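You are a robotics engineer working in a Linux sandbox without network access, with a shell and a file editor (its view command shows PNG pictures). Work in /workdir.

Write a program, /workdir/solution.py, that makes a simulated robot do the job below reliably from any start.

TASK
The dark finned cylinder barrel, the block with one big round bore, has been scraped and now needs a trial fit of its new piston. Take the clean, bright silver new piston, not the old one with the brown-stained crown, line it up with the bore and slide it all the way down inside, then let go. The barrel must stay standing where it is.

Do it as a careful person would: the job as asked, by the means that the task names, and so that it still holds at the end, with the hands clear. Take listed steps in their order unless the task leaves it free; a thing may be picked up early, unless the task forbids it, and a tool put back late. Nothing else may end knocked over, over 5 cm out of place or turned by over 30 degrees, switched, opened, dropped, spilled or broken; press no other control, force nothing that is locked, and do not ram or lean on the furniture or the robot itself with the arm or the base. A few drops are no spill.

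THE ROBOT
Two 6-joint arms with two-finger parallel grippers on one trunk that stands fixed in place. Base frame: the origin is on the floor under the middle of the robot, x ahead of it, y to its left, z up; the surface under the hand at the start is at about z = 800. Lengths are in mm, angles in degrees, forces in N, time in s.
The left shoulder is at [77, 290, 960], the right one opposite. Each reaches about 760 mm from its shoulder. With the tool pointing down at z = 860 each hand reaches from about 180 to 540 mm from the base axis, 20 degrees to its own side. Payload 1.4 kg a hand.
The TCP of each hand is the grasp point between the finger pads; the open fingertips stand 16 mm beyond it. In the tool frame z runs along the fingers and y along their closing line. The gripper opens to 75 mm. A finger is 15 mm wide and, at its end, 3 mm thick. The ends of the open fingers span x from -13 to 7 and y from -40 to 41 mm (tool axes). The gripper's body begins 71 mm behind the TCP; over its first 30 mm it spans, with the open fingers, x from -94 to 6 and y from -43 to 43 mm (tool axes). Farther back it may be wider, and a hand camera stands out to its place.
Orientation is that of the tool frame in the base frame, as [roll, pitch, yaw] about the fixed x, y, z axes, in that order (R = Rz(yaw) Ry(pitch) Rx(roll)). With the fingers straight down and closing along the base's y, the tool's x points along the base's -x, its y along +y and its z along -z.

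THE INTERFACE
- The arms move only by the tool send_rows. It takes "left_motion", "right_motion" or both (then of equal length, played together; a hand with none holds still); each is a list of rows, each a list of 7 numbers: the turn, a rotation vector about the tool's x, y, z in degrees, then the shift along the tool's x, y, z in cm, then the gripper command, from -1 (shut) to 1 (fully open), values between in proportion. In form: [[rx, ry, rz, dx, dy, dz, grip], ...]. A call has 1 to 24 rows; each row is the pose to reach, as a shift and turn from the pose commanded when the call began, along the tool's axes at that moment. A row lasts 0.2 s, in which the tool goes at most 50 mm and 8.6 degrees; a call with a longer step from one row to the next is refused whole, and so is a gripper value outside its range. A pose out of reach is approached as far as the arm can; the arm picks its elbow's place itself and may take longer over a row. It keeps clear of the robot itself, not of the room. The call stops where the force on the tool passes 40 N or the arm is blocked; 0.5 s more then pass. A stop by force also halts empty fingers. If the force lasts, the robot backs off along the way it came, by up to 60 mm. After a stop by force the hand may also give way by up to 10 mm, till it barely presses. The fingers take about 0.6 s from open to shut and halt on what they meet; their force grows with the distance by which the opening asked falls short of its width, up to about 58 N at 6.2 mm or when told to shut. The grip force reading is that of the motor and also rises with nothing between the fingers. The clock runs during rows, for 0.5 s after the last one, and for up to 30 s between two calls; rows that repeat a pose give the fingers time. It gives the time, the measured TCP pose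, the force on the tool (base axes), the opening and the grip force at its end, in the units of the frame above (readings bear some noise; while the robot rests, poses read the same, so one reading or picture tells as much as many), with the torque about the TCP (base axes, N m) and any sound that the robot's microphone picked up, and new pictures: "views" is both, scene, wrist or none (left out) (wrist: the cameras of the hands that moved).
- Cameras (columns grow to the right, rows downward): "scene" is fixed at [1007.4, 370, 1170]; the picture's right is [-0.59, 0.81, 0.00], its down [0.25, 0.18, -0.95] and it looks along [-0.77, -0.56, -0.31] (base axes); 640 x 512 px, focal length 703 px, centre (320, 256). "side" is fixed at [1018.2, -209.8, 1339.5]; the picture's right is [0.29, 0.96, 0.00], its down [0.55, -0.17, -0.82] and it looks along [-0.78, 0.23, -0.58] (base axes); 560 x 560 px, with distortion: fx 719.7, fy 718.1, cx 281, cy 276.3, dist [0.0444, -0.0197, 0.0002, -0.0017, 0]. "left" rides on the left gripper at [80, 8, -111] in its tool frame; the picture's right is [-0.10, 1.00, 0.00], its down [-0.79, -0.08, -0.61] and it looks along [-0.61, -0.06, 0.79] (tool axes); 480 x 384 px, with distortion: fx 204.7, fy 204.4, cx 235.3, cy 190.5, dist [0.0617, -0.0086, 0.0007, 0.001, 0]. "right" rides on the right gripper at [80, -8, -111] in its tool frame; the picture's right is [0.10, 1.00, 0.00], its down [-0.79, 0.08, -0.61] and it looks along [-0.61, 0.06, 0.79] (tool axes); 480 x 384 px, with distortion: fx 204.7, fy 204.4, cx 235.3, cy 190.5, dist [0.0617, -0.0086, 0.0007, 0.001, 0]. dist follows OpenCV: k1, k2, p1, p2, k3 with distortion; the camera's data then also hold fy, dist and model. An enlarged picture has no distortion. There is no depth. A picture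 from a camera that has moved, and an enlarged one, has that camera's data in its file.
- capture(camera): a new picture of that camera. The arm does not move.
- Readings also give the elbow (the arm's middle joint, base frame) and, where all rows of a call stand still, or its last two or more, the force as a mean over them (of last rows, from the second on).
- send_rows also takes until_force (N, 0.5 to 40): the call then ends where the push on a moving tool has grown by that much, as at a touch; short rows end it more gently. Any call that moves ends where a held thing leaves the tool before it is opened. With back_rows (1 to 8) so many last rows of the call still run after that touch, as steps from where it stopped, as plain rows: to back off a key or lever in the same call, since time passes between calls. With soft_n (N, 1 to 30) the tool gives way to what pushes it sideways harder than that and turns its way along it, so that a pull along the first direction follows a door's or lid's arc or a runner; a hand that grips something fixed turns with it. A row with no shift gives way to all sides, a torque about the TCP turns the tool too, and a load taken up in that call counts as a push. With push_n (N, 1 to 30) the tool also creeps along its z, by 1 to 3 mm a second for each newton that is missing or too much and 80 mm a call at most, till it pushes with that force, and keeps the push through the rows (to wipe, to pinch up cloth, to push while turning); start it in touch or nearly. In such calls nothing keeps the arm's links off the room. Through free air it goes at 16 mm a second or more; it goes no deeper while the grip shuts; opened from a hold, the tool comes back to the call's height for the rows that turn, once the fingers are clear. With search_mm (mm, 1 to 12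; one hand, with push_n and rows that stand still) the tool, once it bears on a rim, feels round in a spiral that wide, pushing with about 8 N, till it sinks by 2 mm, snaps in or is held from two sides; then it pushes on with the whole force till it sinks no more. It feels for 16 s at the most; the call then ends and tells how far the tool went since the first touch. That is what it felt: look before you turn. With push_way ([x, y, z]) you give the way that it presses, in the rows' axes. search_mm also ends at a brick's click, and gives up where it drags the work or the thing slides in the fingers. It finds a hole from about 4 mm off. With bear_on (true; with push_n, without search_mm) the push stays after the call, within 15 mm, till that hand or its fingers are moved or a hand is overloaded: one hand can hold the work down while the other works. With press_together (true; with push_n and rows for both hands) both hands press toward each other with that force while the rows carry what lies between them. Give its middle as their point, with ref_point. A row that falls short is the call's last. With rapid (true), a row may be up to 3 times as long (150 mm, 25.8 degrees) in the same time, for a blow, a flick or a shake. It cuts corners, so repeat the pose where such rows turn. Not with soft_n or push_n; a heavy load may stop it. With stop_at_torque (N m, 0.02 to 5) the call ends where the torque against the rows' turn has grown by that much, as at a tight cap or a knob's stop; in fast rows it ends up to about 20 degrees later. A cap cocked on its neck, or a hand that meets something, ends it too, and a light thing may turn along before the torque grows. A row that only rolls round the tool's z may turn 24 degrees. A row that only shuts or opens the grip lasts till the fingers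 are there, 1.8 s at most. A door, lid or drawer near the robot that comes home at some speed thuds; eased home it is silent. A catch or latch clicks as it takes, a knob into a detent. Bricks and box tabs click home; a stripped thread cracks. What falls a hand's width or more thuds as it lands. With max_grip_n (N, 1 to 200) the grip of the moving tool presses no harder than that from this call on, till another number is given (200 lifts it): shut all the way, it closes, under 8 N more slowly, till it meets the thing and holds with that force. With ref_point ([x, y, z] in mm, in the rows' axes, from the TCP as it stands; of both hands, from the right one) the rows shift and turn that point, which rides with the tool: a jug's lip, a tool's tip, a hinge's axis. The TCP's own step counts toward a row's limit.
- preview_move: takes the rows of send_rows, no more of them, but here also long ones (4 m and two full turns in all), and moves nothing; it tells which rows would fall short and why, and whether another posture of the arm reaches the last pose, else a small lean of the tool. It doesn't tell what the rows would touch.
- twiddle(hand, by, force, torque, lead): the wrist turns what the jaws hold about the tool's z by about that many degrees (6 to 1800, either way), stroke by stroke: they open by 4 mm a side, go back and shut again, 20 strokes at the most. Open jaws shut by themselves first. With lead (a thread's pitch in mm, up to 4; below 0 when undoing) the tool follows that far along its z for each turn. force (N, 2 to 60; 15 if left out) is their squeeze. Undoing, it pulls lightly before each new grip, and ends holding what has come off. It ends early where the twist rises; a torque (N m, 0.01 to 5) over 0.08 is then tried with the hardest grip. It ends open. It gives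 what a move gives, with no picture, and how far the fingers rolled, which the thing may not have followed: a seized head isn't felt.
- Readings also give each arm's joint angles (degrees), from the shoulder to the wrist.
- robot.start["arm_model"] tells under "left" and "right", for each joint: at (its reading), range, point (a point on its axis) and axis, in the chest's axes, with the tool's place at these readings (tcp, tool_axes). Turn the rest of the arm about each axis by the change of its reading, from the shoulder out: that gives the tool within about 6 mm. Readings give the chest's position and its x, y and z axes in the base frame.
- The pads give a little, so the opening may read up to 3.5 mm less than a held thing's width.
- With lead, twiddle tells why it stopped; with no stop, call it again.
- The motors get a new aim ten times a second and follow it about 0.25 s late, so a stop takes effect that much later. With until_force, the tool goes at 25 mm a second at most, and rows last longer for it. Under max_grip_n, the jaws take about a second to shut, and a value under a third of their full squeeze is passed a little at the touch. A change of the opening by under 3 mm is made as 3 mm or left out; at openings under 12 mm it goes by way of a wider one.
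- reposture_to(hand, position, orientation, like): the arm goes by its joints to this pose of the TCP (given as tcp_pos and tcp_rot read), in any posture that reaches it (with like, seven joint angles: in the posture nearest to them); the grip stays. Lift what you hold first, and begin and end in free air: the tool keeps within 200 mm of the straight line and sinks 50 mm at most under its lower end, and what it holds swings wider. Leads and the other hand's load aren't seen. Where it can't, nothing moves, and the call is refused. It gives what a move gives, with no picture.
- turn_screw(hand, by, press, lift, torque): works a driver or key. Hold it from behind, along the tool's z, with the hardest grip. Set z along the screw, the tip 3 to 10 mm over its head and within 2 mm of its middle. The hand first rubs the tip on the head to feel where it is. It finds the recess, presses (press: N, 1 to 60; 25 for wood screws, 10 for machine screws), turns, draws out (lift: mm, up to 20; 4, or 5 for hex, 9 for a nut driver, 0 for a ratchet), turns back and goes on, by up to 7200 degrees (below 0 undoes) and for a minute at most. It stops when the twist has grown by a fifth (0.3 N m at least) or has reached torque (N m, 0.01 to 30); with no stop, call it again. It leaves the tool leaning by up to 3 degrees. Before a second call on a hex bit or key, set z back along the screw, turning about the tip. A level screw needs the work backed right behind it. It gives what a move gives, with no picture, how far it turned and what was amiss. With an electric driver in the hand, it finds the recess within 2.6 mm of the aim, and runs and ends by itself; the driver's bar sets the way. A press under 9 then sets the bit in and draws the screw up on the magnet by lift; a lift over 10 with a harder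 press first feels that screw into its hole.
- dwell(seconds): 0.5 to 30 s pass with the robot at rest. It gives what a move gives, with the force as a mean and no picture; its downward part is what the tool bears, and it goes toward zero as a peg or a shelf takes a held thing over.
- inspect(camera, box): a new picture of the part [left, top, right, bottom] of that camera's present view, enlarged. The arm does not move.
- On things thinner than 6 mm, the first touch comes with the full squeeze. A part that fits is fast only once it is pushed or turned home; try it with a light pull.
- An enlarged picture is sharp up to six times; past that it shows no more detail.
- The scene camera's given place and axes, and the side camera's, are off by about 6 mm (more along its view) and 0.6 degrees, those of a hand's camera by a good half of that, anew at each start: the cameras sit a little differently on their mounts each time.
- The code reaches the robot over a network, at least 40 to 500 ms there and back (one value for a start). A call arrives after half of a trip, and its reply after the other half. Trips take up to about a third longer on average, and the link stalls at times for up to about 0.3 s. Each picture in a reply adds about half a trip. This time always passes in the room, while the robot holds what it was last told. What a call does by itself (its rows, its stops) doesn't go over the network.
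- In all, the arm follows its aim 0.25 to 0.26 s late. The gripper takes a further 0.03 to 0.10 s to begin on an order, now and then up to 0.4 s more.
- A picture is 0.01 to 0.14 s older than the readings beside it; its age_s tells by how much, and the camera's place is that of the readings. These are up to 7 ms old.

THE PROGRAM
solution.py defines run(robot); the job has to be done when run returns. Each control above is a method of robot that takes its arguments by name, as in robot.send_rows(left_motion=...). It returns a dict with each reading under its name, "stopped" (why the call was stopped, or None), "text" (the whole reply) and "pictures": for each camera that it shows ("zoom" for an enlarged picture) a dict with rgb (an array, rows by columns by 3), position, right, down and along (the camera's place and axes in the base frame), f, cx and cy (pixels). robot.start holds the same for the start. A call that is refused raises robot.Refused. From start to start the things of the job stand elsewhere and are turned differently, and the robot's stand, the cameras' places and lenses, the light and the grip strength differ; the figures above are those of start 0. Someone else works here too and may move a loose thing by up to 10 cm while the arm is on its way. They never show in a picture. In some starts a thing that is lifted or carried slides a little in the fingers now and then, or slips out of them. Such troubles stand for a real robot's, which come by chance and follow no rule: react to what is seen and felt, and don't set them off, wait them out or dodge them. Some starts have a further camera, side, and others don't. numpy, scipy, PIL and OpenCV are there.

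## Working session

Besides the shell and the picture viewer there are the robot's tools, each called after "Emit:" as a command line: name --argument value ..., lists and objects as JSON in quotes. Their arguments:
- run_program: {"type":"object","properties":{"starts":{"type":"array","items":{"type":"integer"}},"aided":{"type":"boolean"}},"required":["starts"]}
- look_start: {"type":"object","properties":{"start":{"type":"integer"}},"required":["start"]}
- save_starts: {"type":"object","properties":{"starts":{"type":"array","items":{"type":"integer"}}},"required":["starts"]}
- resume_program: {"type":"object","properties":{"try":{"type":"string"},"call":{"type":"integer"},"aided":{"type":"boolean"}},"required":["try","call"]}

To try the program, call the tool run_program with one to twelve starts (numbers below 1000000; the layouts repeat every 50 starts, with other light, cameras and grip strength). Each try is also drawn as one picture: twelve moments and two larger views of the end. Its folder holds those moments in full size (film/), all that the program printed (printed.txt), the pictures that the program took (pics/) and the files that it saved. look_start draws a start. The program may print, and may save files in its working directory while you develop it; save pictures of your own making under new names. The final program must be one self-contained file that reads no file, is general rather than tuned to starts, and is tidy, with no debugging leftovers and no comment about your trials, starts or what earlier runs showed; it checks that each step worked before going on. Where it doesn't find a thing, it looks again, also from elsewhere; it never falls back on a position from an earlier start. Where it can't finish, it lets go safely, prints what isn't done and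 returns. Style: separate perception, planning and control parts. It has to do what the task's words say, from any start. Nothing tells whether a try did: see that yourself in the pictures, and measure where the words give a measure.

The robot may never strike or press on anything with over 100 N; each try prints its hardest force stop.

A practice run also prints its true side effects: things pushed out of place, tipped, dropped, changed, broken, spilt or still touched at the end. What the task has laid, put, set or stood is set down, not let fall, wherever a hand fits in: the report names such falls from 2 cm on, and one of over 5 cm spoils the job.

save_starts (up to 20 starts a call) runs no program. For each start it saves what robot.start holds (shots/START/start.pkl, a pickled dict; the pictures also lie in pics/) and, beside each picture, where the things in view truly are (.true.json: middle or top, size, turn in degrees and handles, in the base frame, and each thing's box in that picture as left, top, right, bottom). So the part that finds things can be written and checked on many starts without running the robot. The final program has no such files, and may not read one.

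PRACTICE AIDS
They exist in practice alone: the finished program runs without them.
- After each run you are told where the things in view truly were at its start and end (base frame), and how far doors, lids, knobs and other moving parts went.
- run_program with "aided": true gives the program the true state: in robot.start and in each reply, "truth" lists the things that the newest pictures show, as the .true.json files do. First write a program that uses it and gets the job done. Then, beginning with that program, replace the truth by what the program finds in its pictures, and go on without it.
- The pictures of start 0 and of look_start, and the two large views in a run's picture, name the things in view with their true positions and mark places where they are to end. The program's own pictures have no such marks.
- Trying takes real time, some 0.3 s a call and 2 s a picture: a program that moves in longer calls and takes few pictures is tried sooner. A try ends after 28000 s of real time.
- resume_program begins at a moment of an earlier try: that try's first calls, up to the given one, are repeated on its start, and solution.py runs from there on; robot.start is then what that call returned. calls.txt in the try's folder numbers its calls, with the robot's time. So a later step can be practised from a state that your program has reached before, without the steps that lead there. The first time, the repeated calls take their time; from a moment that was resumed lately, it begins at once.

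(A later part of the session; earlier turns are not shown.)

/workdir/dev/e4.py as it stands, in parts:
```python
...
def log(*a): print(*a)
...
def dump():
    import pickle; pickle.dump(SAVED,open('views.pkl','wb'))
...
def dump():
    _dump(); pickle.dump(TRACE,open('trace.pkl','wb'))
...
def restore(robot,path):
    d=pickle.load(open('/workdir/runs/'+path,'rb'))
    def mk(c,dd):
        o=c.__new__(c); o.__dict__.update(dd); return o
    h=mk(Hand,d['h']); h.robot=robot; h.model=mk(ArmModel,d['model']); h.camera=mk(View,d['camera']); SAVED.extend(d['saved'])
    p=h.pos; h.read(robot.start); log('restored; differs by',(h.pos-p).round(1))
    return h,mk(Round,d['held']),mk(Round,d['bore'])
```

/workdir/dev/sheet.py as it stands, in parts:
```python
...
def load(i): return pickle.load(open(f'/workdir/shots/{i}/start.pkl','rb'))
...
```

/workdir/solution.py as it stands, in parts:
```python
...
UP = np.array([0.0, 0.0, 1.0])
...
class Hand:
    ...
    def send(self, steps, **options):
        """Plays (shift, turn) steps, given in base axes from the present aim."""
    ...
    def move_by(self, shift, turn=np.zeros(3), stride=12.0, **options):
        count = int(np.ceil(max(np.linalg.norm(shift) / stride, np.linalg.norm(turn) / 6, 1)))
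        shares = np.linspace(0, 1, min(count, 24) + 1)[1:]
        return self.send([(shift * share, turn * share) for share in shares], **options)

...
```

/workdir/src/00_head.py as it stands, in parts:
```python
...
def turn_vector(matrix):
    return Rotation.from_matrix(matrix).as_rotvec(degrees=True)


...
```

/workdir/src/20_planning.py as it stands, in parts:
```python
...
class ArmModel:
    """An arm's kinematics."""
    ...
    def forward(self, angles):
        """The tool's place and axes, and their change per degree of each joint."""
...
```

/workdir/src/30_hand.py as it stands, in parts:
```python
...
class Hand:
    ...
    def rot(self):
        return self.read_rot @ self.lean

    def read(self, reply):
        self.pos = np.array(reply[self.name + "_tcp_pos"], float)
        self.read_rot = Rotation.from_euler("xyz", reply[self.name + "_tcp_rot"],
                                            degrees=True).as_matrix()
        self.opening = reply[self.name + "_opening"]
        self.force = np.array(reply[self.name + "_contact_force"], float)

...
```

```bash
cd /workdir && cat > dev/jt.py <<'E'
import sys,pickle,glob
sys.path.insert(0,'/workdir/dev')
exec(''.join(open(f).read() for f in sorted(glob.glob('/workdir/src/[012]*.py'))))
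np.set_printoptions(linewidth=200,suppress=True,precision=2)
def ik(m,pos,rot,q):
    for _ in range(30):
        p,r,J=m.forward(q); e=np.r_[pos-p,turn_vector(rot@r.T)]; q=q+np.linalg.solve(J,e)
        if abs(e).max()<1e-4: break
    return q
if __name__=='__main__':
  run=sys.argv[1]; n=int(run.split('start')[1])
  st=pickle.load(open(f'/workdir/shots/{n%60}/start.pkl','rb'))
  T=pickle.load(open(f'/workdir/runs/{run}/trace.pkl','rb')); name=T[-1]['name']; T=[t for t in T if t['name']==name]
  m=ArmModel(st,name); print(st['arm_model'][name]); pq=None
  for a,b in zip(T,T[1:]):
    qr=np.delete(np.array(a['q']),2); q=ik(m,a['pos'],a['rot'],qr); qc=ik(m,*b['prev_aim'],qr)
    J=m.forward(q)[2]; tau=np.degrees(J[:3].T@a['F'])/1000+J[3:].T@np.array(a['T'])
    print(a['t'],'dq',(q-pq) if pq is not None else '',' e',qc-q,' tau',tau,'q-qr',(q-qr).round(1)); pq=q
E
python dev/jt.py 011_start1; python dev/jt.py 011_start6 | tail -22
```

```text
{'at': [14.33, 10.92, 0.0, 88.92, 79.81, 89.76, 14.46], 'range': [[-148.0, 173.0], [-88.0, 118.0], [0.0, 0.0], [2.0, 175.0], [-88.0, 88.0], [2.0, 178.0], [-118.0, 118.0]], 'point': [[60.0, 300.0, -40.9], [79.4, 295.0, 0.0], [79.4, 295.0, 0.0], [127.8, 282.6, 259.2], [371.6, 220.3, 276.5], [410.4, 210.5, 202.7], [372.3, 220.1, 167.2]], 'axis': [[0.0, 0.0, -1.0], [0.2476, 0.9689, 0.0], [0.0, 0.0, 0.0], [0.2476, 0.9689, 0.0], [0.2476, 0.9689, 0.0], [0.9689, -0.2476, 0.0061], [-0.0049, 0.0056, 1.0]], 'slides': [False, False, False, False, False, False, False], 'tcp': [328.9, 219.2, 36.0], 'tool_axes': [[-1.0, -0.0022, -0.0048], [-0.0022, 1.0, -0.0057], [0.0049, -0.0056, -1.0]]}
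17.9 dq   e [ 0.29  0.17  0.75 -0.53 -0.25 -0.18]  tau [ 0.17 -0.39  0.64  0.69 -0.03  0.06] q-qr [ 0.  -0.   0.1 -0.   0.1  0.1]
19.7 dq [  0.42  16.26  -3.8  -11.76   0.18   0.1 ]  e [-0.14  0.73 -0.93 -0.1  -0.43 -0.27]  tau [-0.71  0.29  2.01  1.54  0.23 -0.07] q-qr [ 0.   0.   0.1 -0.1  0.   0.1]
23.4 dq [-1.88  7.86 -4.88 -6.17 -2.98 -0.66]  e [-0.19  0.8  -0.73 -0.17 -0.1  -0.31]  tau [ 0.61 -0.36  0.46  0.49 -0.17  0.12] q-qr [ 0.1  0.  -0.  -0.1  0.   0.1]
25.4 dq [-0.31  4.96 -3.3  -1.55  0.12 -0.3 ]  e [-0.23  0.86 -0.88 -0.04 -0.08 -0.28]  tau [ 0.45  0.04  1.25  0.95 -0.16  0.09] q-qr [ 0.1  0.1  0.1 -0.1  0.1  0. ]
28.1 dq [-0.06  0.13 -0.43  0.11 -0.14 -0.04]  e [-0.17  0.73 -0.45 -0.14  0.06 -0.23]  tau [ 0.24 -0.32  0.58  0.54 -0.06  0.05] q-qr [-0.  -0.  -0.1 -0.  -0.1 -0. ]
31.1 dq [  0.05 -12.34  -5.09  19.33   0.06   0.01]  e [-0.12 -1.22 -0.76  0.25  0.09 -0.06]  tau [ 0.07  1.15  0.35 -0.2  -0.01 -0.01] q-qr [ 0.   0.1  0.  -0.1  0.1  0.1]
34.5 dq [-20.96  13.03 -23.4    9.03   1.19   1.23]  e [-0.36  0.55 -0.52 -0.45  0.12  0.04]  tau [ 0.28  2.48  3.66  2.54 -0.15  0.04] q-qr [-0.  -0.   0.   0.1  0.1  0. ]
38.0 dq [-1.97  4.69 -4.15 -0.41 -0.62 -1.01]  e [-0.29 -0.12  0.49 -0.97 -0.53 -0.37]  tau [ 0.63  0.11 -0.47 -0.54 -0.14  0.1 ] q-qr [ 0.  -0.  -0.  -0.1  0.  -0. ]
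39.1 dq [-0.12 -0.01  1.17 -0.63 -0.94 -0.62]  e [-0.12 -0.84  0.46 -0.93 -0.23 -0.17]  tau [ 0.36 -1.25 -3.18 -2.7  -0.03  0.08] q-qr [-0.  -0.   0.1 -0.1  0.  -0. ]
41.1 dq [-0.01  0.01  0.05  0.04 -0.01 -0.01]  e [-0.15 -1.42 -0.09 -0.81 -0.22 -0.23]  tau [ 0.38  0.79 -0.22 -0.61 -0.05  0.04] q-qr [-0. -0.  0. -0. -0. -0.]
42.2 dq [ 0.01 -0.37 -0.55  0.32  0.1   0.02]  e [-0.2  -1.57 -0.16 -0.99 -0.31 -0.31]  tau [0.03 1.94 1.47 0.59 0.05 0.02] q-qr [-0.  -0.   0.1 -0.   0.1  0.1]
44.9 dq [-0.   -1.24  2.85 -2.81 -0.03  0.02]  e [-0.22 -1.   -0.05 -0.91 -0.26 -0.39]  tau [ 0.42 -1.   -2.44 -2.   -0.09  0.01] q-qr [-0.  -0.   0.1 -0.  -0.   0. ]
45.9 dq [-0.   -0.04  0.38 -0.13  0.03 -0.08]  e [-0.24 -0.38 -0.35 -0.67 -0.23 -0.39]  tau [ 0.24  1.02  0.92  0.49 -0.08  0.01] q-qr [-0.  -0.1  0.2 -0.2 -0.   0. ]
47.7 dq [ 0.01  0.18 -0.61  0.53  0.08  0.08]  e [-0.27  0.05  0.1  -1.1  -0.31 -0.5 ]  tau [-0.04  2.14  3.82  2.9   0.01  0.03] q-qr [ 0.1 -0.   0.2 -0.1  0.1  0.1]
48.9 dq [-0.08  0.26  0.34 -0.58 -0.33 -0.35]  e [-0.22  0.23  0.19 -0.92 -0.06 -0.27]  tau [ 0.8   2.17  4.03  3.08 -0.21  0.13] q-qr [ 0.  -0.   0.1 -0.1  0.   0.1]
50.6 dq [-0.03  0.76 -0.73  0.76  0.07  0.04]  e [-0.23 -0.28  0.79 -1.42 -0.21 -0.27]  tau [ 0.18  1.85  3.62  2.82 -0.04  0.03] q-qr [-0.   0.  -0.1  0.   0.1  0.1]
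51.7 dq [-0.13 -0.14  0.38 -0.53 -0.13 -0.02]  e [-0.11 -0.64  1.   -1.39 -0.24 -0.25]  tau [-0.   -0.06 -0.32 -0.29  0.05 -0.02] q-qr [-0.  -0.   0.3 -0.2 -0.   0.1]
53.4 dq [ 0.05  0.06 -0.18  0.22 -0.03 -0.04]  e [-0.06 -0.9   1.23 -1.39 -0.22 -0.07]  tau [-0.24 -0.8  -2.27 -1.95  0.09 -0.07] q-qr [ 0.   0.  -0.  -0.1 -0.  -0.1]
54.5 dq [-0.    0.06 -0.02  0.05  0.07  0.07]  e [-0.01 -1.21  1.47 -1.44 -0.26  0.05]  tau [ 0.23 -0.37 -1.22 -1.08 -0.05  0.04] q-qr [ 0.   0.1 -0.  -0.   0.   0. ]
56.5 dq [-0.44  0.88 -4.21  4.83 -1.56  0.54]  e [-0.18  0.39 -0.38 -0.12 -0.38  0.22]  tau [ 0.58  1.67  2.94  2.29 -0.12  0.01] q-qr [ 0.1 -0.   0.2 -0.1  0.1  0. ]
57.5 dq [-0.09  1.71 -1.58  1.26  0.02  0.22]  e [-0.26  0.41 -0.89  0.07 -0.53  0.13]  tau [ 0.52  2.26  4.03  3.25 -0.17  0.09] q-qr [ 0.1 -0.   0.2 -0.1  0.1  0.1]
{'at': [31.15, 16.01, 0.0, 82.46, 81.21, 89.54, 31.12], 'range': [[-148.0, 173.0], [-88.0, 118.0], [0.0, 0.0], [2.0, 175.0], [-88.0, 88.0], [2.0, 178.0], [-118.0, 118.0]], 'point': [[60.0, 300.0, -40.9], [77.1, 289.6, 0.0], [77.1, 289.6, 0.0], [139.4, 252.0, 253.8], [354.4, 122.0, 277.0], [388.5, 101.4, 203.2], [354.8, 121.5, 167.7]], 'axis': [[0.0, 0.0, -1.0], [0.5173, 0.8558, 0.0], [0.0, 0.0, 0.0], [0.5173, 0.8558, 0.0], [0.5173, 0.8558, 0.0], [0.8558, -0.5173, 0.0056], [-0.0006, 0.0097, 1.0]], 'slides': [False, False, False, False, False, False, False], 'tcp': [310.8, 120.3, 36.7], 'tool_axes': [[-1.0, 0.0005, -0.0006], [0.0005, 1.0, -0.0097], [0.0006, -0.0097, -1.0]]}
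14.9 dq   e [-0.07  0.73  0.46 -0.6  -0.87 -0.55]  tau [-0.26 -0.97 -0.9  -0.32  0.14  0.01] q-qr [ 0.  -0.   0.2 -0.1 -0.   0.1]
16.5 dq [-0.09 16.8  -6.59 -9.31 -0.45 -0.52]  e [ 0.02  0.53 -0.51 -0.32 -0.43 -0.03]  tau [-0.59  0.68  2.04  1.47  0.2   0.02] q-qr [-0.1 -0.   0.1 -0.  -0.1 -0.1]
19.1 dq [ 1.95  7.76 -5.7  -5.65  1.84  0.25]  e [ 0.1   0.75 -0.59 -0.32  0.    0.02]  tau [-0.78  0.55  2.32  1.75  0.22 -0.09] q-qr [-0.   0.   0.1 -0.1 -0.  -0. ]
20.7 dq [ 0.09  5.04 -4.12 -0.82 -0.   -0.  ]  e [ 0.16  1.02 -1.21  0.08  0.55  0.06]  tau [-0.61  0.55  2.29  1.73  0.18 -0.08] q-qr [ 0.1  0.1 -0.1  0.  -0.  -0. ]
23.0 dq [ 0.11  0.26 -0.49 -0.07  0.54 -0.07]  e [ 0.06  0.75 -0.72  0.15  0.01  0.13]  tau [ 0.06 -0.72 -0.01  0.25 -0.04 -0.03] q-qr [-0.   0.  -0.1  0.   0.1  0. ]
25.3 dq [  0.02 -11.52  -4.13  18.04  -0.06  -0.05]  e [ 0.11 -0.91 -1.27  0.08  0.18  0.3 ]  tau [-0.37  1.47  0.79  0.05  0.04 -0.01] q-qr [ 0.   0.  -0.2  0.2 -0.1  0.1]
27.6 dq [-20.04 -19.58  26.16  -6.82  -0.59  -1.01]  e [-0.03 -1.19  1.1  -1.81 -0.29  0.19]  tau [-0.36  0.19 -0.63 -0.59  0.12 -0.09] q-qr [-0.   0.  -0.1  0.1 -0.  -0. ]
29.9 dq [ 0.43 -0.    1.9  -4.28  0.13  0.41]  e [ 0.28  0.01  0.7  -1.76  0.07  0.33]  tau [ 0.2  -0.02 -0.28 -0.17 -0.04 -0.05] q-qr [-0.  -0.1 -0.  -0.   0.1  0.1]
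30.7 dq [ 0.18  0.43  0.34 -0.77  0.02  0.13]  e [ 0.4   0.75 -0.08 -0.88  0.38  0.34]  tau [-0.19 -0.5  -0.51 -0.19  0.07 -0.07] q-qr [-0.   0.1 -0.1  0.1  0.   0.1]
32.4 dq [ 0.52  1.38  0.95 -1.12  0.49  0.08]  e [ 0.17  0.5  -0.06 -1.08  0.21  0.36]  tau [ 0.23  0.06  0.26  0.21 -0.12  0.02] q-qr [-0.   0.  -0.   0.1  0.1  0.1]
33.1 dq [-0.2  -0.08  0.13 -0.13 -0.13  0.3 ]  e [ 0.14  0.32 -0.11 -1.19  0.18  0.08]  tau [-0.22  0.71  1.03  0.57  0.09 -0.  ] q-qr [ 0.  -0.   0.1 -0.1 -0.  -0. ]
34.7 dq [ 0.89  0.87 -2.32  3.2   2.17 -0.61]  e [ 0.31  0.38 -0.67 -0.47  0.53 -0.19]  tau [-0.71  0.8   1.87  1.18  0.24 -0.03] q-qr [-0.   0.   0.1 -0.1  0.   0.1]
35.5 dq [ 0.28  0.12 -0.23  0.19  0.66 -0.17]  e [ 0.21  0.35 -1.    0.04  0.24 -0.24]  tau [-0.15  1.47  3.32  2.05  0.05  0.02] q-qr [ 0.1 -0.1  0.  -0.1  0.1  0.1]
36.7 dq [-0.08  1.97 -2.24  0.37 -0.39  0.01]  e [-0.15  0.28 -0.46 -0.48 -0.38  0.04]  tau [ 0.17  1.03  2.38  1.52 -0.08 -0.  ] q-qr [-0.   0.  -0.1  0.   0.1  0.1]
37.5 dq [-0.23 -0.1   0.31 -0.61 -0.69 -0.09]  e [-0.28  0.33 -0.22 -0.4  -0.31  0.42]  tau [ 0.16 -0.3  -0.29 -0.08 -0.04 -0.  ] q-qr [-0.   0.   0.1  0.   0.   0. ]
38.6 dq [-1.2  -1.75  3.26 -3.05 -2.31  0.46]  e [-0.17 -0.63  0.5  -0.18  0.11  0.21]  tau [ 0.38 -1.17 -2.34 -1.39 -0.11  0.  ] q-qr [-0.  -0.   0.1 -0.1 -0.1 -0. ]
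39.3 dq [ 0.01 -0.98  1.35 -0.37  0.41  0.01]  e [-0.07 -0.62 -0.14  0.42  0.12 -0.03]  tau [-0.02 -0.32 -1.67 -1.15 -0.01 -0.06] q-qr [-0.  -0.   0.  -0.  -0.1 -0. ]
41.5 dq [-1.1  -9.36  6.55  1.09 -0.51 -0.71]  e [ 0.09 -1.14  0.4  -0.42  0.09 -0.11]  tau [ 0.3  -0.05 -1.57 -1.27 -0.09  0.1 ] q-qr [-0.   0.  -0.  -0.  -0.1 -0. ]
42.3 dq [ 0.18 -0.35  0.28 -0.14  0.11 -0.08]  e [ 0.08 -1.35  0.8  -1.21 -0.04 -0.12]  tau [ 0.06  0.08 -0.88 -0.73 -0.02  0.06] q-qr [ 0.1 -0.   0.  -0.1  0.   0. ]
52.0 dq [  0.19  -2.04  12.69 -17.42   0.71   0.56]  e [0. 0. 0. 0. 0. 0.]  tau [-0.33 -0.38 -0.3  -0.16  0.17 -0.05] q-qr [ 0.   0.  -0.1 -0.   0.   0.1]
54.2 dq [ 0.04 -0.1   0.13 -0.03 -0.35 -0.04]  e [-0.04  0.1  -0.13  0.03  0.35  0.04]  tau [ 0.39 -0.17 -0.7  -0.42 -0.14  0.05] q-qr [ 0.1 -0.1  0.1 -0.  -0.   0. ]
```

```bash
cd /workdir && grep -n "42.2\|42.3\|41.1" runs/011_start1/calls.txt; cat > dev/m6.py <<'E'
np.set_printoptions(linewidth=200,suppress=True,precision=2)
def ik(m,pos,rot,q):
    for _ in range(30):
        p,r,J=m.forward(q); e=np.r_[pos-p,turn_vector(rot@r.T)]; q=q+np.linalg.solve(J,e)
        if abs(e).max()<1e-4: break
    return q
def jsend(h,qs,**o):
    steps=[]
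    for q in qs:
        p,r,_=h.model.forward(q); steps.append((p-h.aim_pos,turn_vector(r@h.aim_rot.T)))
    return h.send(steps,**o)
def run(robot):
  try:
    h,held,bore=restore(robot,'011_start1/ck_a.pkl')
    r=h.move_by(45*UP); q=np.delete(np.array(r[h.name+'_joint angles']),2)
    qc=ik(h.model,h.aim_pos,h.aim_rot,q); q0=ik(h.model,h.pos,h.read_rot,q); qc0=qc.copy()
    for j,s in((1,.3),(2,.3),(3,.3),(0,.08),(4,.15)):
        log('joint',j)
        for d in [1]*7+[-1]*12+[1]*5:
            qc[j]+=d*s; r=jsend(h,[qc]); q=ik(h.model,h.pos,h.read_rot,q)
            log(round(qc[j]-qc0[j],2),'q',q-q0,'e',qc-q,'F',h.force)
  except SystemExit: log('gave up')
  finally: dump()
E
cat src/*.py dev/e4.py dev/m6.py > solution.py
```

```text
25:25 41.1 s send_rows
26:26 42.2 s send_rows
```

Emit:
resume_program --try "011_start1" --call 26 --aided true

```text
start 1: the program ran to its end; ended at 172 s after 121 calls; force stops 0; side effects: new piston is still touched; picture: runs/012_start1/film.png
truly, at the start (base frame, mm): new piston middle [494.0, -30.0, 820.0], turned -72.0 degrees; cylinder bore top [626.0, 151.0, 800.0], turned -119.0 degrees; dowel pin middle [616.0, 117.0, 888.0], turned -149.0 degrees; dowel pin middle [636.0, 185.0, 888.0], turned -148.0 degrees; cylinder barrel middle [629.0, 142.0, 844.0], turned -149.0 degrees; air filter box middle [734.0, 338.0, 843.0], turned -90.0 degrees
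truly, at the end (base frame, mm): new piston middle [631.0, 152.0, 973.0], turned -49.0 degrees; cylinder bore top [626.0, 151.0, 800.0], turned -119.0 degrees; dowel pin middle [636.0, 185.0, 888.0], turned -148.0 degrees; dowel pin middle [616.0, 117.0, 888.0], turned -149.0 degrees; cylinder barrel middle [629.0, 142.0, 844.0], turned -149.0 degrees; air filter box middle [734.0, 338.0, 843.0], turned -90.0 degrees; bottle cap middle [897.0, 38.0, 843.0], turned 149.0 degrees; petrol bottle middle [832.0, -71.0, 843.0], turned 149.0 degrees; pliers middle [920.0, 220.0, 808.0], turned 38.0 degrees; pressure plate middle [684.0, 445.0, 812.0], turned -90.0 degrees; pipe-handled hammer middle [846.0, 405.0, 813.0], turned -96.0 degrees; large spanner middle [650.0, 525.0, 804.0], turned 144.0 degrees; engine bracket middle [655.0, 548.0, 802.0], turned 144.0 degrees
t 4
0.15 q [-0.3  -0.12  2.35 -1.02 -0.21 -0.17] e [-0.01 -0.49 -1.21 -0.23  0.05 -0.11] F [ 1.5 -0.7 -1.6]
0.3 q [-0.37 -0.11  2.41 -1.29 -0.09 -0.14] e [ 0.06 -0.51 -1.26  0.04  0.09 -0.14] F [-9.2  2.4 -4.9]
0.45 q [-0.38 -0.08  2.26 -1.18 -0.1  -0.15] e [ 0.07 -0.54 -1.11 -0.07  0.24 -0.13] F [-1.   0.  -2.6]
0.6 q [-0.38 -0.08  2.26 -1.18 -0.1  -0.15] e [ 0.07 -0.54 -1.11 -0.07  0.39 -0.13] F [-1.9  0.6 -2.7]
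0.75 q [-0.36 -0.19  1.64 -0.85 -0.03 -0.27] e [ 0.05 -0.43 -0.5  -0.41  0.48 -0.01] F [-2.9  1.1 -2.6]
0.9 q [-0.3  -0.16  1.1  -0.64  0.39 -0.22] e [-0.   -0.46  0.05 -0.61  0.2  -0.05] F [-3.2  0.8 -1.8]
1.05 q [-0.3  -0.15  1.06 -0.61  0.39 -0.22] e [-0.   -0.47  0.09 -0.64  0.35 -0.05] F [-2.6  0.4 -0.6]
0.9 q [-0.3  -0.15  1.06 -0.61  0.39 -0.22] e [-0.   -0.47  0.09 -0.64  0.2  -0.05] F [-2.7  0.6 -2.8]
0.75 q [-0.24 -0.12  0.93 -0.52  0.37 -0.25] e [-0.07 -0.5   0.21 -0.74  0.07 -0.03] F [ 0.5  0.5 -1.2]
0.6 q [-0.35 -0.05  0.83 -0.48  0.16 -0.26] e [ 0.04 -0.57  0.31 -0.77  0.13 -0.02] F [ 2.3 -0.7  0.6]
0.45 q [-0.28 -0.16  1.26 -0.7   0.31 -0.21] e [-0.02 -0.46 -0.11 -0.56 -0.17 -0.07] F [ 6.  -1.1  1.9]
0.3 q [-0.25 -0.17  2.03 -0.96  0.25 -0.2 ] e [-0.06 -0.45 -0.88 -0.29 -0.25 -0.08] F [ 8.3 -1.8  3.2]
0.15 q [-0.28 -0.15  1.97 -0.92  0.22 -0.22] e [-0.02 -0.47 -0.82 -0.33 -0.38 -0.05] F [-10.6   2.4  -5.5]
0.0 q [-0.26 -0.13  1.74 -0.72  0.24 -0.2 ] e [-0.05 -0.49 -0.6  -0.53 -0.55 -0.07] F [-3.3  1.  -3.3]
-0.15 q [-0.3  -0.16  0.8  -0.43 -0.21 -0.22] e [-0.01 -0.46  0.35 -0.82 -0.25 -0.06] F [-6.6  1.  -3.9]
-0.3 q [-0.28 -0.23  0.87 -0.52 -0.26 -0.27] e [-0.03 -0.39  0.28 -0.73 -0.35 -0.01] F [ 7.8 -1.8  2.5]
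-0.45 q [-0.27 -0.2   0.95 -0.54 -0.18 -0.2 ] e [-0.04 -0.42  0.2  -0.71 -0.58 -0.08] F [ 1.8  0.1 -0.1]
-0.6 q [-0.3  -0.22  1.45 -0.71 -0.47 -0.3 ] e [-0.   -0.4  -0.3  -0.54 -0.44  0.02] F [-5.8  0.4 -2.2]
-0.75 q [-0.28 -0.2   1.4  -0.68 -0.28 -0.21] e [-0.03 -0.41 -0.25 -0.57 -0.77 -0.07] F [-0.4  0.2 -2.1]
-0.6 q [-0.28 -0.2   1.4  -0.68 -0.28 -0.21] e [-0.03 -0.41 -0.25 -0.57 -0.62 -0.07] F [-1.1 -0.3 -1.1]
-0.45 q [-0.31 -0.19  1.28 -0.58 -0.31 -0.24] e [ 0.   -0.43 -0.13 -0.68 -0.45 -0.04] F [ 6.8 -0.9  2. ]
-0.3 q [-0.4  -0.22  1.41 -0.67 -0.47 -0.3 ] e [ 0.1  -0.4  -0.26 -0.58 -0.14  0.02] F [ 1.3  0.7 -1.3]
-0.15 q [-0.26 -0.01  1.54 -0.92 -0.23 -0.27] e [-0.05 -0.61 -0.4  -0.33 -0.22 -0.01] F [ 8.9 -2.2  2.7]
0.0 q [-0.26 -0.08  1.72 -1.02 -0.24 -0.28] e [-0.04 -0.53 -0.57 -0.23 -0.07 -0.  ] F [ 6.  -1.   1.2]
```

```bash
cd /workdir && ls runs; cat runs/012*/printed.txt
```

```text
004_start3
005_start0
006_start0
007_start0
008_start0
009_start0
010_start0
010_start1
010_start3
011_start1
011_start6
011_start7
012_start1
restored; differs by [0.1 0.  0.3]
joint 1
0.3 q [-0.15  0.09 -0.18 -0.01 -0.04 -0.04] e [-0.16 -0.41  1.32 -1.24 -0.27 -0.24] F [0.5 0.4 0.4]
0.6 q [-0.07  0.41  0.51  0.08 -0.06  0.  ] e [-0.24 -0.43  0.64 -1.34 -0.25 -0.28] F [-5.5  1.3 -2.6]
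0.9 q [-0.14  0.63  0.18 -0.01 -0.11 -0.05] e [-0.17 -0.35  0.97 -1.25 -0.19 -0.23] F [ 7.6 -1.7  2.2]
1.2 q [-0.18  0.55  0.9  -0.44 -0.17 -0.01] e [-0.12  0.04  0.25 -0.81 -0.14 -0.27] F [-0.2  0.1 -0.5]
1.5 q [-0.24  1.23  0.41  0.07 -0.2  -0.07] e [-0.06 -0.35  0.74 -1.32 -0.11 -0.21] F [-12.3   2.4  -5.2]
1.8 q [-0.23  1.52  0.27 -0.08 -0.18 -0.05] e [-0.08 -0.34  0.88 -1.17 -0.12 -0.23] F [ 5.2 -2.3  2.1]
2.1 q [-0.24  2.23 -0.37  0.55 -0.18 -0.07] e [-0.07 -0.75  1.52 -1.8  -0.13 -0.2 ] F [-12.2   2.3  -4.3]
1.8 q [-0.28  2.3   0.05 -0.04 -0.24 -0.03] e [-0.03 -1.12  1.1  -1.21 -0.07 -0.25] F [ 1.8 -0.4  1.2]
1.5 q [-0.18  2.14  0.68 -0.31 -0.13 -0.03] e [-0.13 -1.26  0.47 -0.94 -0.17 -0.25] F [ 7.6 -1.3  0.4]
1.2 q [-0.3   1.93  0.91 -0.33 -0.15 -0.04] e [-0.01 -1.35  0.24 -0.92 -0.16 -0.23] F [14.4 -3.7  3.3]
0.9 q [-0.27  1.84  0.87 -0.3  -0.23 -0.02] e [-0.04 -1.55  0.28 -0.95 -0.08 -0.26] F [ 7.9 -2.   0.1]
0.6 q [-0.23  1.8   0.32  0.08 -0.11  0.01] e [-0.08 -1.82  0.83 -1.34 -0.2  -0.29] F [-1.4 -0.1 -3.4]
0.3 q [-0.29  1.48  0.02  0.2  -0.16 -0.03] e [-0.01 -1.8   1.13 -1.45 -0.15 -0.25] F [ 9.5 -2.1  1.9]
0.0 q [-0.15  0.7   0.93 -0.23 -0.14  0.01] e [-0.16 -1.32  0.22 -1.02 -0.17 -0.29] F [14.8 -3.7  4.2]
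-0.3 q [-0.24  0.78  0.25  0.27 -0.13  0.02] e [-0.07 -1.7   0.89 -1.52 -0.18 -0.3 ] F [-2.9  0.2 -2.9]
-0.6 q [-0.25  0.24  0.99 -0.43 -0.15  0.02] e [-0.06 -1.46  0.16 -0.82 -0.16 -0.3 ] F [ 7.7 -2.   0.6]
-0.9 q [-0.24 -0.14  1.03 -0.39 -0.22 -0.04] e [-0.07 -1.38  0.11 -0.86 -0.09 -0.24] F [ 8.  -1.8  2.4]
-1.2 q [-0.3  -0.5   0.84 -0.44 -0.2   0.  ] e [-0.01 -1.32  0.31 -0.81 -0.11 -0.28] F [13.4 -3.5  3.2]
-1.5 q [-0.34 -0.66  0.22  0.05 -0.31 -0.09] e [ 0.03 -1.45  0.92 -1.3  -0.   -0.19] F [-4.3  1.4 -4.2]
-1.2 q [-0.28 -0.52  0.53 -0.21 -0.26 -0.05] e [-0.03 -1.3   0.62 -1.04 -0.05 -0.23] F [ 7.4 -1.6  2.2]
-0.9 q [-0.24 -0.52  0.36  0.17 -0.13 -0.03] e [-0.07 -1.    0.79 -1.42 -0.18 -0.25] F [ 5.  -2.   1.2]
-0.6 q [-0.14 -0.47  1.   -0.53 -0.13 -0.03] e [-0.17 -0.75  0.15 -0.73 -0.18 -0.25] F [-2.6 -0.2 -2.1]
-0.3 q [-0.22 -0.19  0.57 -0.08 -0.11 -0.02] e [-0.09 -0.73  0.57 -1.17 -0.2  -0.26] F [-14.    4.4  -6.7]
0.0 q [-0.19 -0.18  0.79 -0.5  -0.09  0.  ] e [-0.12 -0.43  0.36 -0.75 -0.22 -0.28] F [ 2.9 -0.7  1.7]
joint 2
0.3 q [-0.17 -0.1   1.19 -0.48 -0.24 -0.07] e [-0.13 -0.52  0.26 -0.77 -0.07 -0.21] F [-5.4  2.  -2.7]
0.6 q [-0.24 -0.07  2.52 -0.95 -0.2  -0.06] e [-0.07 -0.55 -0.78 -0.31 -0.11 -0.22] F [ 9.4 -2.6  2. ]
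0.9 q [-0.31 -0.15  2.05 -0.4  -0.18 -0.04] e [ 0.   -0.47 -0.   -0.85 -0.13 -0.24] F [ 5.9 -1.4  0.6]
1.2 q [-0.28 -0.2   2.27 -0.66 -0.26 -0.01] e [-0.03 -0.41  0.07 -0.59 -0.05 -0.26] F [-1.1  0.3  0.3]
1.5 q [-0.26 -0.15  2.12 -0.26 -0.3  -0.07] e [-0.05 -0.47  0.53 -1.   -0.   -0.21] F [ 6.  -1.2  1.8]
1.8 q [-0.25 -0.09  2.16 -0.27 -0.13  0.  ] e [-0.06 -0.53  0.79 -0.99 -0.18 -0.28] F [ 3.9 -1.   2.5]
2.1 q [-0.31 -0.01  3.09 -0.17 -0.25 -0.07] e [ 0.01 -0.6   0.16 -1.08 -0.06 -0.21] F [-13.3   2.1  -4.6]
1.8 q [-0.24  0.04  2.16  0.11 -0.18 -0.07] e [-0.07 -0.66  0.79 -1.36 -0.13 -0.21] F [-1.4 -0.4 -1.7]
1.5 q [-0.23 -0.06  2.4  -0.23 -0.18 -0.06] e [-0.08 -0.55  0.25 -1.02 -0.13 -0.21] F [-0.6 -0.2 -1.8]
1.2 q [-0.26 -0.13  2.06 -0.13 -0.2  -0.08] e [-0.05 -0.49  0.28 -1.12 -0.1  -0.2 ] F [ 7.  -2.3  2.1]
0.9 q [-0.2  -0.07  1.59  0.09 -0.17 -0.03] e [-0.1  -0.54  0.46 -1.35 -0.14 -0.25] F [-4.1  0.9 -3.9]
0.6 q [-0.23 -0.05  1.31  0.05 -0.19 -0.05] e [-0.08 -0.57  0.44 -1.3  -0.11 -0.23] F [-4.1  1.2 -3.7]
0.3 q [-0.32 -0.18  1.38 -0.59 -0.3  -0.03] e [ 0.01 -0.44  0.07 -0.66 -0.   -0.25] F [ 4.6 -1.   2. ]
0.0 q [-0.25 -0.05  1.3  -0.55 -0.12 -0.05] e [-0.06 -0.57 -0.15 -0.7  -0.19 -0.23] F [ 5.4 -1.   2.7]
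-0.3 q [-0.24 -0.17 -0.15  0.13 -0.13 -0.03] e [-0.07 -0.45  1.   -1.38 -0.17 -0.25] F [ 1.1 -1.4  0.7]
-0.6 q [-0.34 -0.15  0.43 -0.58 -0.33 -0.02] e [ 0.03 -0.47  0.12 -0.67  0.02 -0.26] F [-2.1  0.5 -1.2]
-0.9 q [-0.29 -0.18  0.47 -0.69 -0.27 -0.06] e [-0.02 -0.44 -0.22 -0.57 -0.03 -0.22] F [ 0.8 -0.4 -1.2]
-1.2 q [-0.19 -0.22  0.19 -0.87 -0.18 -0.04] e [-0.12 -0.4  -0.24 -0.38 -0.13 -0.23] F [12.1 -3.   3.7]
-1.5 q [-0.21 -0.22 -0.25 -0.42 -0.19 -0.06] e [-0.1  -0.39 -0.1  -0.83 -0.11 -0.22] F [ 6.7 -2.1  1.4]
-1.2 q [-0.3   0.03  1.16 -0.98 -0.26 -0.08] e [-0.01 -0.65 -1.21 -0.27 -0.04 -0.2 ] F [-3.4  0.9 -2.6]
-0.9 q [-0.23 -0.13  1.66 -1.42 -0.29 -0.09] e [-0.08 -0.48 -1.42  0.17 -0.02 -0.18] F [ 8.4 -1.9  0.7]
-0.6 q [-0.3  -0.27  1.22 -0.74 -0.26 -0.08] e [-0.01 -0.35 -0.67 -0.51 -0.04 -0.2 ] F [-2.1  0.  -1.5]
-0.3 q [-0.26 -0.14  1.6  -1.06 -0.23 -0.05] e [-0.05 -0.48 -0.76 -0.19 -0.08 -0.23] F [ 5.2 -1.3  2.4]
0.0 q [-0.3  -0.2   2.36 -1.45 -0.25 -0.09] e [-0.01 -0.42 -1.21  0.2  -0.05 -0.19] F [-4.4  0.8 -4.1]
joint 3
0.3 q [-0.27 -0.2   2.31 -1.41 -0.24 -0.07] e [-0.03 -0.42 -1.17  0.46 -0.07 -0.21] F [ 4.4 -1.2  1.1]
0.6 q [-0.25 -0.05  0.89  0.26 -0.21 -0.06] e [-0.06 -0.57  0.26 -0.92 -0.09 -0.22] F [-2.9 -0.1 -2.1]
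0.9 q [-0.33 -0.03  1.95 -0.01 -0.35 -0.13] e [ 0.02 -0.59 -0.81 -0.34  0.04 -0.15] F [ 6.9 -1.   1.1]
1.2 q [-0.27 -0.15  2.    0.26 -0.3  -0.09] e [-0.04 -0.46 -0.85 -0.31 -0.01 -0.19] F [ 3.4 -1.1 -0.1]
1.5 q [-0.21 -0.14  1.58  0.67 -0.26 -0.05] e [-0.1  -0.48 -0.43 -0.42 -0.05 -0.23] F [ 7.7 -2.1  1.3]
1.8 q [-0.36 -0.17  2.24  0.34 -0.29 -0.09] e [ 0.05 -0.45 -1.09  0.21 -0.01 -0.19] F [-4.4  0.2 -3. ]
2.1 q [-0.21 -0.2   1.81  1.09 -0.15 -0.06] e [-0.1  -0.42 -0.66 -0.25 -0.15 -0.22] F [-12.7   2.7  -5.7]
1.8 q [-0.22 -0.14  1.52  1.03 -0.26 -0.06] e [-0.09 -0.48 -0.37 -0.48 -0.04 -0.22] F [-7.5  2.1 -4.7]
1.5 q [-0.34 -0.09  0.54  1.36 -0.36 -0.14] e [ 0.03 -0.53  0.6  -1.11  0.05 -0.14] F [ 4.3 -1.8  0.8]
1.2 q [-0.32 -0.02  1.21  0.71 -0.28 -0.05] e [ 0.01 -0.6  -0.07 -0.77 -0.03 -0.22] F [11.9 -3.1  3. ]
0.9 q [-0.33 -0.04  1.05  0.7  -0.35 -0.13] e [ 0.02 -0.58  0.1  -1.06  0.05 -0.15] F [-6.3  1.9 -3.7]
0.6 q [-0.34 -0.19  1.16  0.24 -0.31 -0.05] e [ 0.03 -0.43 -0.01 -0.89 -0.   -0.22] F [-1.3 -0.1 -0.6]
0.3 q [-0.16  0.03  0.03  0.65 -0.23 -0.06] e [-0.14 -0.65  1.12 -1.6  -0.08 -0.22] F [3.7 0.1 1.6]
0.0 q [-0.35  0.04  0.65 -0.09 -0.22 -0.05] e [ 0.04 -0.66  0.5  -1.16 -0.08 -0.23] F [-7.3  1.  -3. ]
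-0.3 q [-0.37  0.05  0.19 -0.13 -0.32 -0.13] e [ 0.07 -0.66  0.96 -1.42  0.01 -0.15] F [ 9.6 -2.   3.6]
-0.6 q [-0.23  0.03  0.84 -0.76 -0.29 -0.1 ] e [-0.08 -0.65  0.31 -1.1  -0.02 -0.18] F [ 4.  -1.6  1.1]
-0.9 q [-0.31 -0.16  0.89 -0.93 -0.28 -0.08] e [ 0.   -0.46  0.25 -1.23 -0.03 -0.2 ] F [-2.5 -0.5 -2.4]
-1.2 q [-0.19 -0.05  0.71 -0.95 -0.27 -0.06] e [-0.12 -0.57  0.44 -1.5  -0.04 -0.22] F [-0.6  0.9 -0.9]
-1.5 q [-0.2  -0.11  1.32 -1.9  -0.29 -0.06] e [-0.11 -0.51 -0.17 -0.85 -0.02 -0.22] F [-11.6   2.6  -6.6]
-1.2 q [-0.18 -0.05  1.92 -2.17 -0.27 -0.05] e [-0.12 -0.57 -0.78 -0.28 -0.04 -0.22] F [-2.5  0.  -2.1]
-0.9 q [-0.22 -0.13  2.02 -1.88 -0.28 -0.08] e [-0.09 -0.49 -0.87 -0.27 -0.03 -0.2 ] F [-2.8  1.8 -2.3]
-0.6 q [-0.15 -0.06  1.85 -1.59 -0.23 -0.04] e [-0.16 -0.56 -0.71 -0.26 -0.08 -0.24] F [ 7.8 -1.4  1. ]
-0.3 q [-0.2  -0.22  2.11 -1.69 -0.26 -0.07] e [-0.11 -0.4  -0.97  0.13 -0.04 -0.21] F [ 0.5 -0.4 -0.5]
0.0 q [-0.1  -0.23  1.19 -0.45 -0.26 -0.08] e [-0.21 -0.39 -0.04 -0.8  -0.05 -0.19] F [ 7.5 -2.   1.7]
joint 0
0.08 q [-0.18 -0.25  1.25 -0.49 -0.25 -0.07] e [-0.05 -0.37 -0.1  -0.76 -0.06 -0.21] F [ 0.5  0.3 -0.8]
0.16 q [-0.14 -0.21  1.18 -0.46 -0.21 -0.04] e [-0.01 -0.41 -0.03 -0.79 -0.09 -0.24] F [-1.5  0.7 -3. ]
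0.24 q [-0.15 -0.19  1.12 -0.42 -0.3  -0.12] e [ 0.08 -0.43  0.03 -0.83 -0.01 -0.16] F [-2.6 -0.2 -2. ]
0.32 q [-0.12 -0.2   1.14 -0.43 -0.27 -0.09] e [ 0.13 -0.42  0.01 -0.82 -0.04 -0.18] F [-2.   0.5 -1.9]
0.4 q [-0.1   0.09  1.17 -0.44 -0.36 -0.31] e [ 0.19 -0.7  -0.02 -0.82  0.05  0.03] F [ 6.1 -1.6  1. ]
0.48 q [-0.06  0.05  1.27 -0.51 -0.33 -0.28] e [ 0.23 -0.67 -0.12 -0.74  0.03  0.  ] F [ 0.6  0.2 -0.4]
0.56 q [-0.07 -0.    1.52 -0.61 -0.33 -0.28] e [ 0.32 -0.62 -0.38 -0.64  0.02  0.  ] F [ 6.7 -1.3  2. ]
0.48 q [-0.07 -0.01  1.57 -0.64 -0.33 -0.28] e [ 0.24 -0.61 -0.42 -0.61  0.02  0.  ] F [ 5.9 -1.1  2. ]
0.4 q [-0.05 -0.    1.55 -0.63 -0.33 -0.28] e [ 0.15 -0.62 -0.4  -0.62  0.02 -0.  ] F [ 6.2 -1.3  1.2]
0.32 q [-0.14 -0.06  1.91 -0.83 -0.31 -0.26] e [ 0.15 -0.56 -0.76 -0.42  0.   -0.01] F [ 5.2 -1.4  2. ]
0.24 q [-0.18 -0.16  1.93 -0.85 -0.37 -0.22] e [ 0.11 -0.46 -0.78 -0.4   0.06 -0.06] F [-5.7  1.7 -3.5]
0.16 q [-0.24 -0.03  1.6  -0.66 -0.34 -0.19] e [ 0.09 -0.59 -0.45 -0.6   0.04 -0.09] F [ 0.3  0.5 -1. ]
0.08 q [-0.28 -0.02  1.59 -0.65 -0.38 -0.22] e [ 0.06 -0.59 -0.44 -0.6   0.07 -0.05] F [ 0.4  0.4 -3. ]
0.0 q [-0.33 -0.05  1.62 -0.65 -0.41 -0.26] e [ 0.02 -0.56 -0.47 -0.6   0.1  -0.02] F [-1.5  0.1 -2.1]
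-0.08 q [-0.27 -0.2   1.76 -0.65 -0.17 -0.22] e [-0.12 -0.42 -0.61 -0.6  -0.14 -0.06] F [-10.6   3.4  -5.8]
-0.16 q [-0.38  0.    1.27 -0.35 -0.27 -0.22] e [-0.09 -0.62 -0.12 -0.9  -0.03 -0.06] F [ 1.7 -0.4  0.1]
-0.24 q [-0.41 -0.05  1.4  -0.44 -0.3  -0.25] e [-0.13 -0.57 -0.26 -0.81 -0.01 -0.03] F [-4.1 -0.4 -3.7]
-0.32 q [-0.44 -0.07  1.44 -0.45 -0.31 -0.26] e [-0.19 -0.55 -0.29 -0.8   0.   -0.02] F [-4.  -0.1 -3.5]
-0.4 q [-0.42 -0.08  1.45 -0.46 -0.13 -0.18] e [-0.29 -0.54 -0.3  -0.79 -0.17 -0.1 ] F [-4.1  1.  -3.9]
-0.32 q [-0.38 -0.17  1.57 -0.6  -0.11 -0.15] e [-0.25 -0.45 -0.42 -0.66 -0.2  -0.13] F [ 4.2 -0.7  1.3]
-0.24 q [-0.38 -0.14  1.94 -0.78 -0.11 -0.15] e [-0.17 -0.47 -0.79 -0.47 -0.2  -0.13] F [ 5.6 -0.7  2.6]
-0.16 q [-0.4  -0.11  2.33 -1.01 -0.21 -0.17] e [-0.07 -0.51 -1.18 -0.24 -0.1  -0.11] F [-4.6  0.7 -3. ]
-0.08 q [-0.45 -0.08  2.22 -1.03 -0.18 -0.13] e [ 0.06 -0.53 -1.07 -0.22 -0.13 -0.15] F [13.2 -4.2  3.5]
0.0 q [-0.3  -0.13  2.39 -1.05 -0.21 -0.17] e [-0.01 -0.48 -1.25 -0.2  -0.1  -0.11] F [ 0.9 -0.5 -1.1]
joint 4
0.15 q [-0.3  -0.12  2.35 -1.02 -0.21 -0.17] e [-0.01 -0.49 -1.21 -0.23  0.05 -0.11] F [ 1.5 -0.7 -1.6]
0.3 q [-0.37 -0.11  2.41 -1.29 -0.09 -0.14] e [ 0.06 -0.51 -1.26  0.04  0.09 -0.14] F [-9.2  2.4 -4.9]
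0.45 q [-0.38 -0.08  2.26 -1.18 -0.1  -0.15] e [ 0.07 -0.54 -1.11 -0.07  0.24 -0.13] F [-1.   0.  -2.6]
0.6 q [-0.38 -0.08  2.26 -1.18 -0.1  -0.15] e [ 0.07 -0.54 -1.11 -0.07  0.39 -0.13] F [-1.9  0.6 -2.7]
0.75 q [-0.36 -0.19  1.64 -0.85 -0.03 -0.27] e [ 0.05 -0.43 -0.5  -0.41  0.48 -0.01] F [-2.9  1.1 -2.6]
0.9 q [-0.3  -0.16  1.1  -0.64  0.39 -0.22] e [-0.   -0.46  0.05 -0.61  0.2  -0.05] F [-3.2  0.8 -1.8]
1.05 q [-0.3  -0.15  1.06 -0.61  0.39 -0.22] e [-0.   -0.47  0.09 -0.64  0.35 -0.05] F [-2.6  0.4 -0.6]
0.9 q [-0.3  -0.15  1.06 -0.61  0.39 -0.22] e [-0.   -0.47  0.09 -0.64  0.2  -0.05] F [-2.7  0.6 -2.8]
0.75 q [-0.24 -0.12  0.93 -0.52  0.37 -0.25] e [-0.07 -0.5   0.21 -0.74  0.07 -0.03] F [ 0.5  0.5 -1.2]
0.6 q [-0.35 -0.05  0.83 -0.48  0.16 -0.26] e [ 0.04 -0.57  0.31 -0.77  0.13 -0.02] F [ 2.3 -0.7  0.6]
0.45 q [-0.28 -0.16  1.26 -0.7   0.31 -0.21] e [-0.02 -0.46 -0.11 -0.56 -0.17 -0.07] F [ 6.  -1.1  1.9]
0.3 q [-0.25 -0.17  2.03 -0.96  0.25 -0.2 ] e [-0.06 -0.45 -0.88 -0.29 -0.25 -0.08] F [ 8.3 -1.8  3.2]
0.15 q [-0.28 -0.15  1.97 -0.92  0.22 -0.22] e [-0.02 -0.47 -0.82 -0.33 -0.38 -0.05] F [-10.6   2.4  -5.5]
0.0 q [-0.26 -0.13  1.74 -0.72  0.24 -0.2 ] e [-0.05 -0.49 -0.6  -0.53 -0.55 -0.07] F [-3.3  1.  -3.3]
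-0.15 q [-0.3  -0.16  0.8  -0.43 -0.21 -0.22] e [-0.01 -0.46  0.35 -0.82 -0.25 -0.06] F [-6.6  1.  -3.9]
-0.3 q [-0.28 -0.23  0.87 -0.52 -0.26 -0.27] e [-0.03 -0.39  0.28 -0.73 -0.35 -0.01] F [ 7.8 -1.8  2.5]
-0.45 q [-0.27 -0.2   0.95 -0.54 -0.18 -0.2 ] e [-0.04 -0.42  0.2  -0.71 -0.58 -0.08] F [ 1.8  0.1 -0.1]
-0.6 q [-0.3  -0.22  1.45 -0.71 -0.47 -0.3 ] e [-0.   -0.4  -0.3  -0.54 -0.44  0.02] F [-5.8  0.4 -2.2]
-0.75 q [-0.28 -0.2   1.4  -0.68 -0.28 -0.21] e [-0.03 -0.41 -0.25 -0.57 -0.77 -0.07] F [-0.4  0.2 -2.1]
-0.6 q [-0.28 -0.2   1.4  -0.68 -0.28 -0.21] e [-0.03 -0.41 -0.25 -0.57 -0.62 -0.07] F [-1.1 -0.3 -1.1]
-0.45 q [-0.31 -0.19  1.28 -0.58 -0.31 -0.24] e [ 0.   -0.43 -0.13 -0.68 -0.45 -0.04] F [ 6.8 -0.9  2. ]
-0.3 q [-0.4  -0.22  1.41 -0.67 -0.47 -0.3 ] e [ 0.1  -0.4  -0.26 -0.58 -0.14  0.02] F [ 1.3  0.7 -1.3]
-0.15 q [-0.26 -0.01  1.54 -0.92 -0.23 -0.27] e [-0.05 -0.61 -0.4  -0.33 -0.22 -0.01] F [ 8.9 -2.2  2.7]
0.0 q [-0.26 -0.08  1.72 -1.02 -0.24 -0.28] e [-0.04 -0.53 -0.57 -0.23 -0.07 -0.  ] F [ 6.  -1.   1.2]
```

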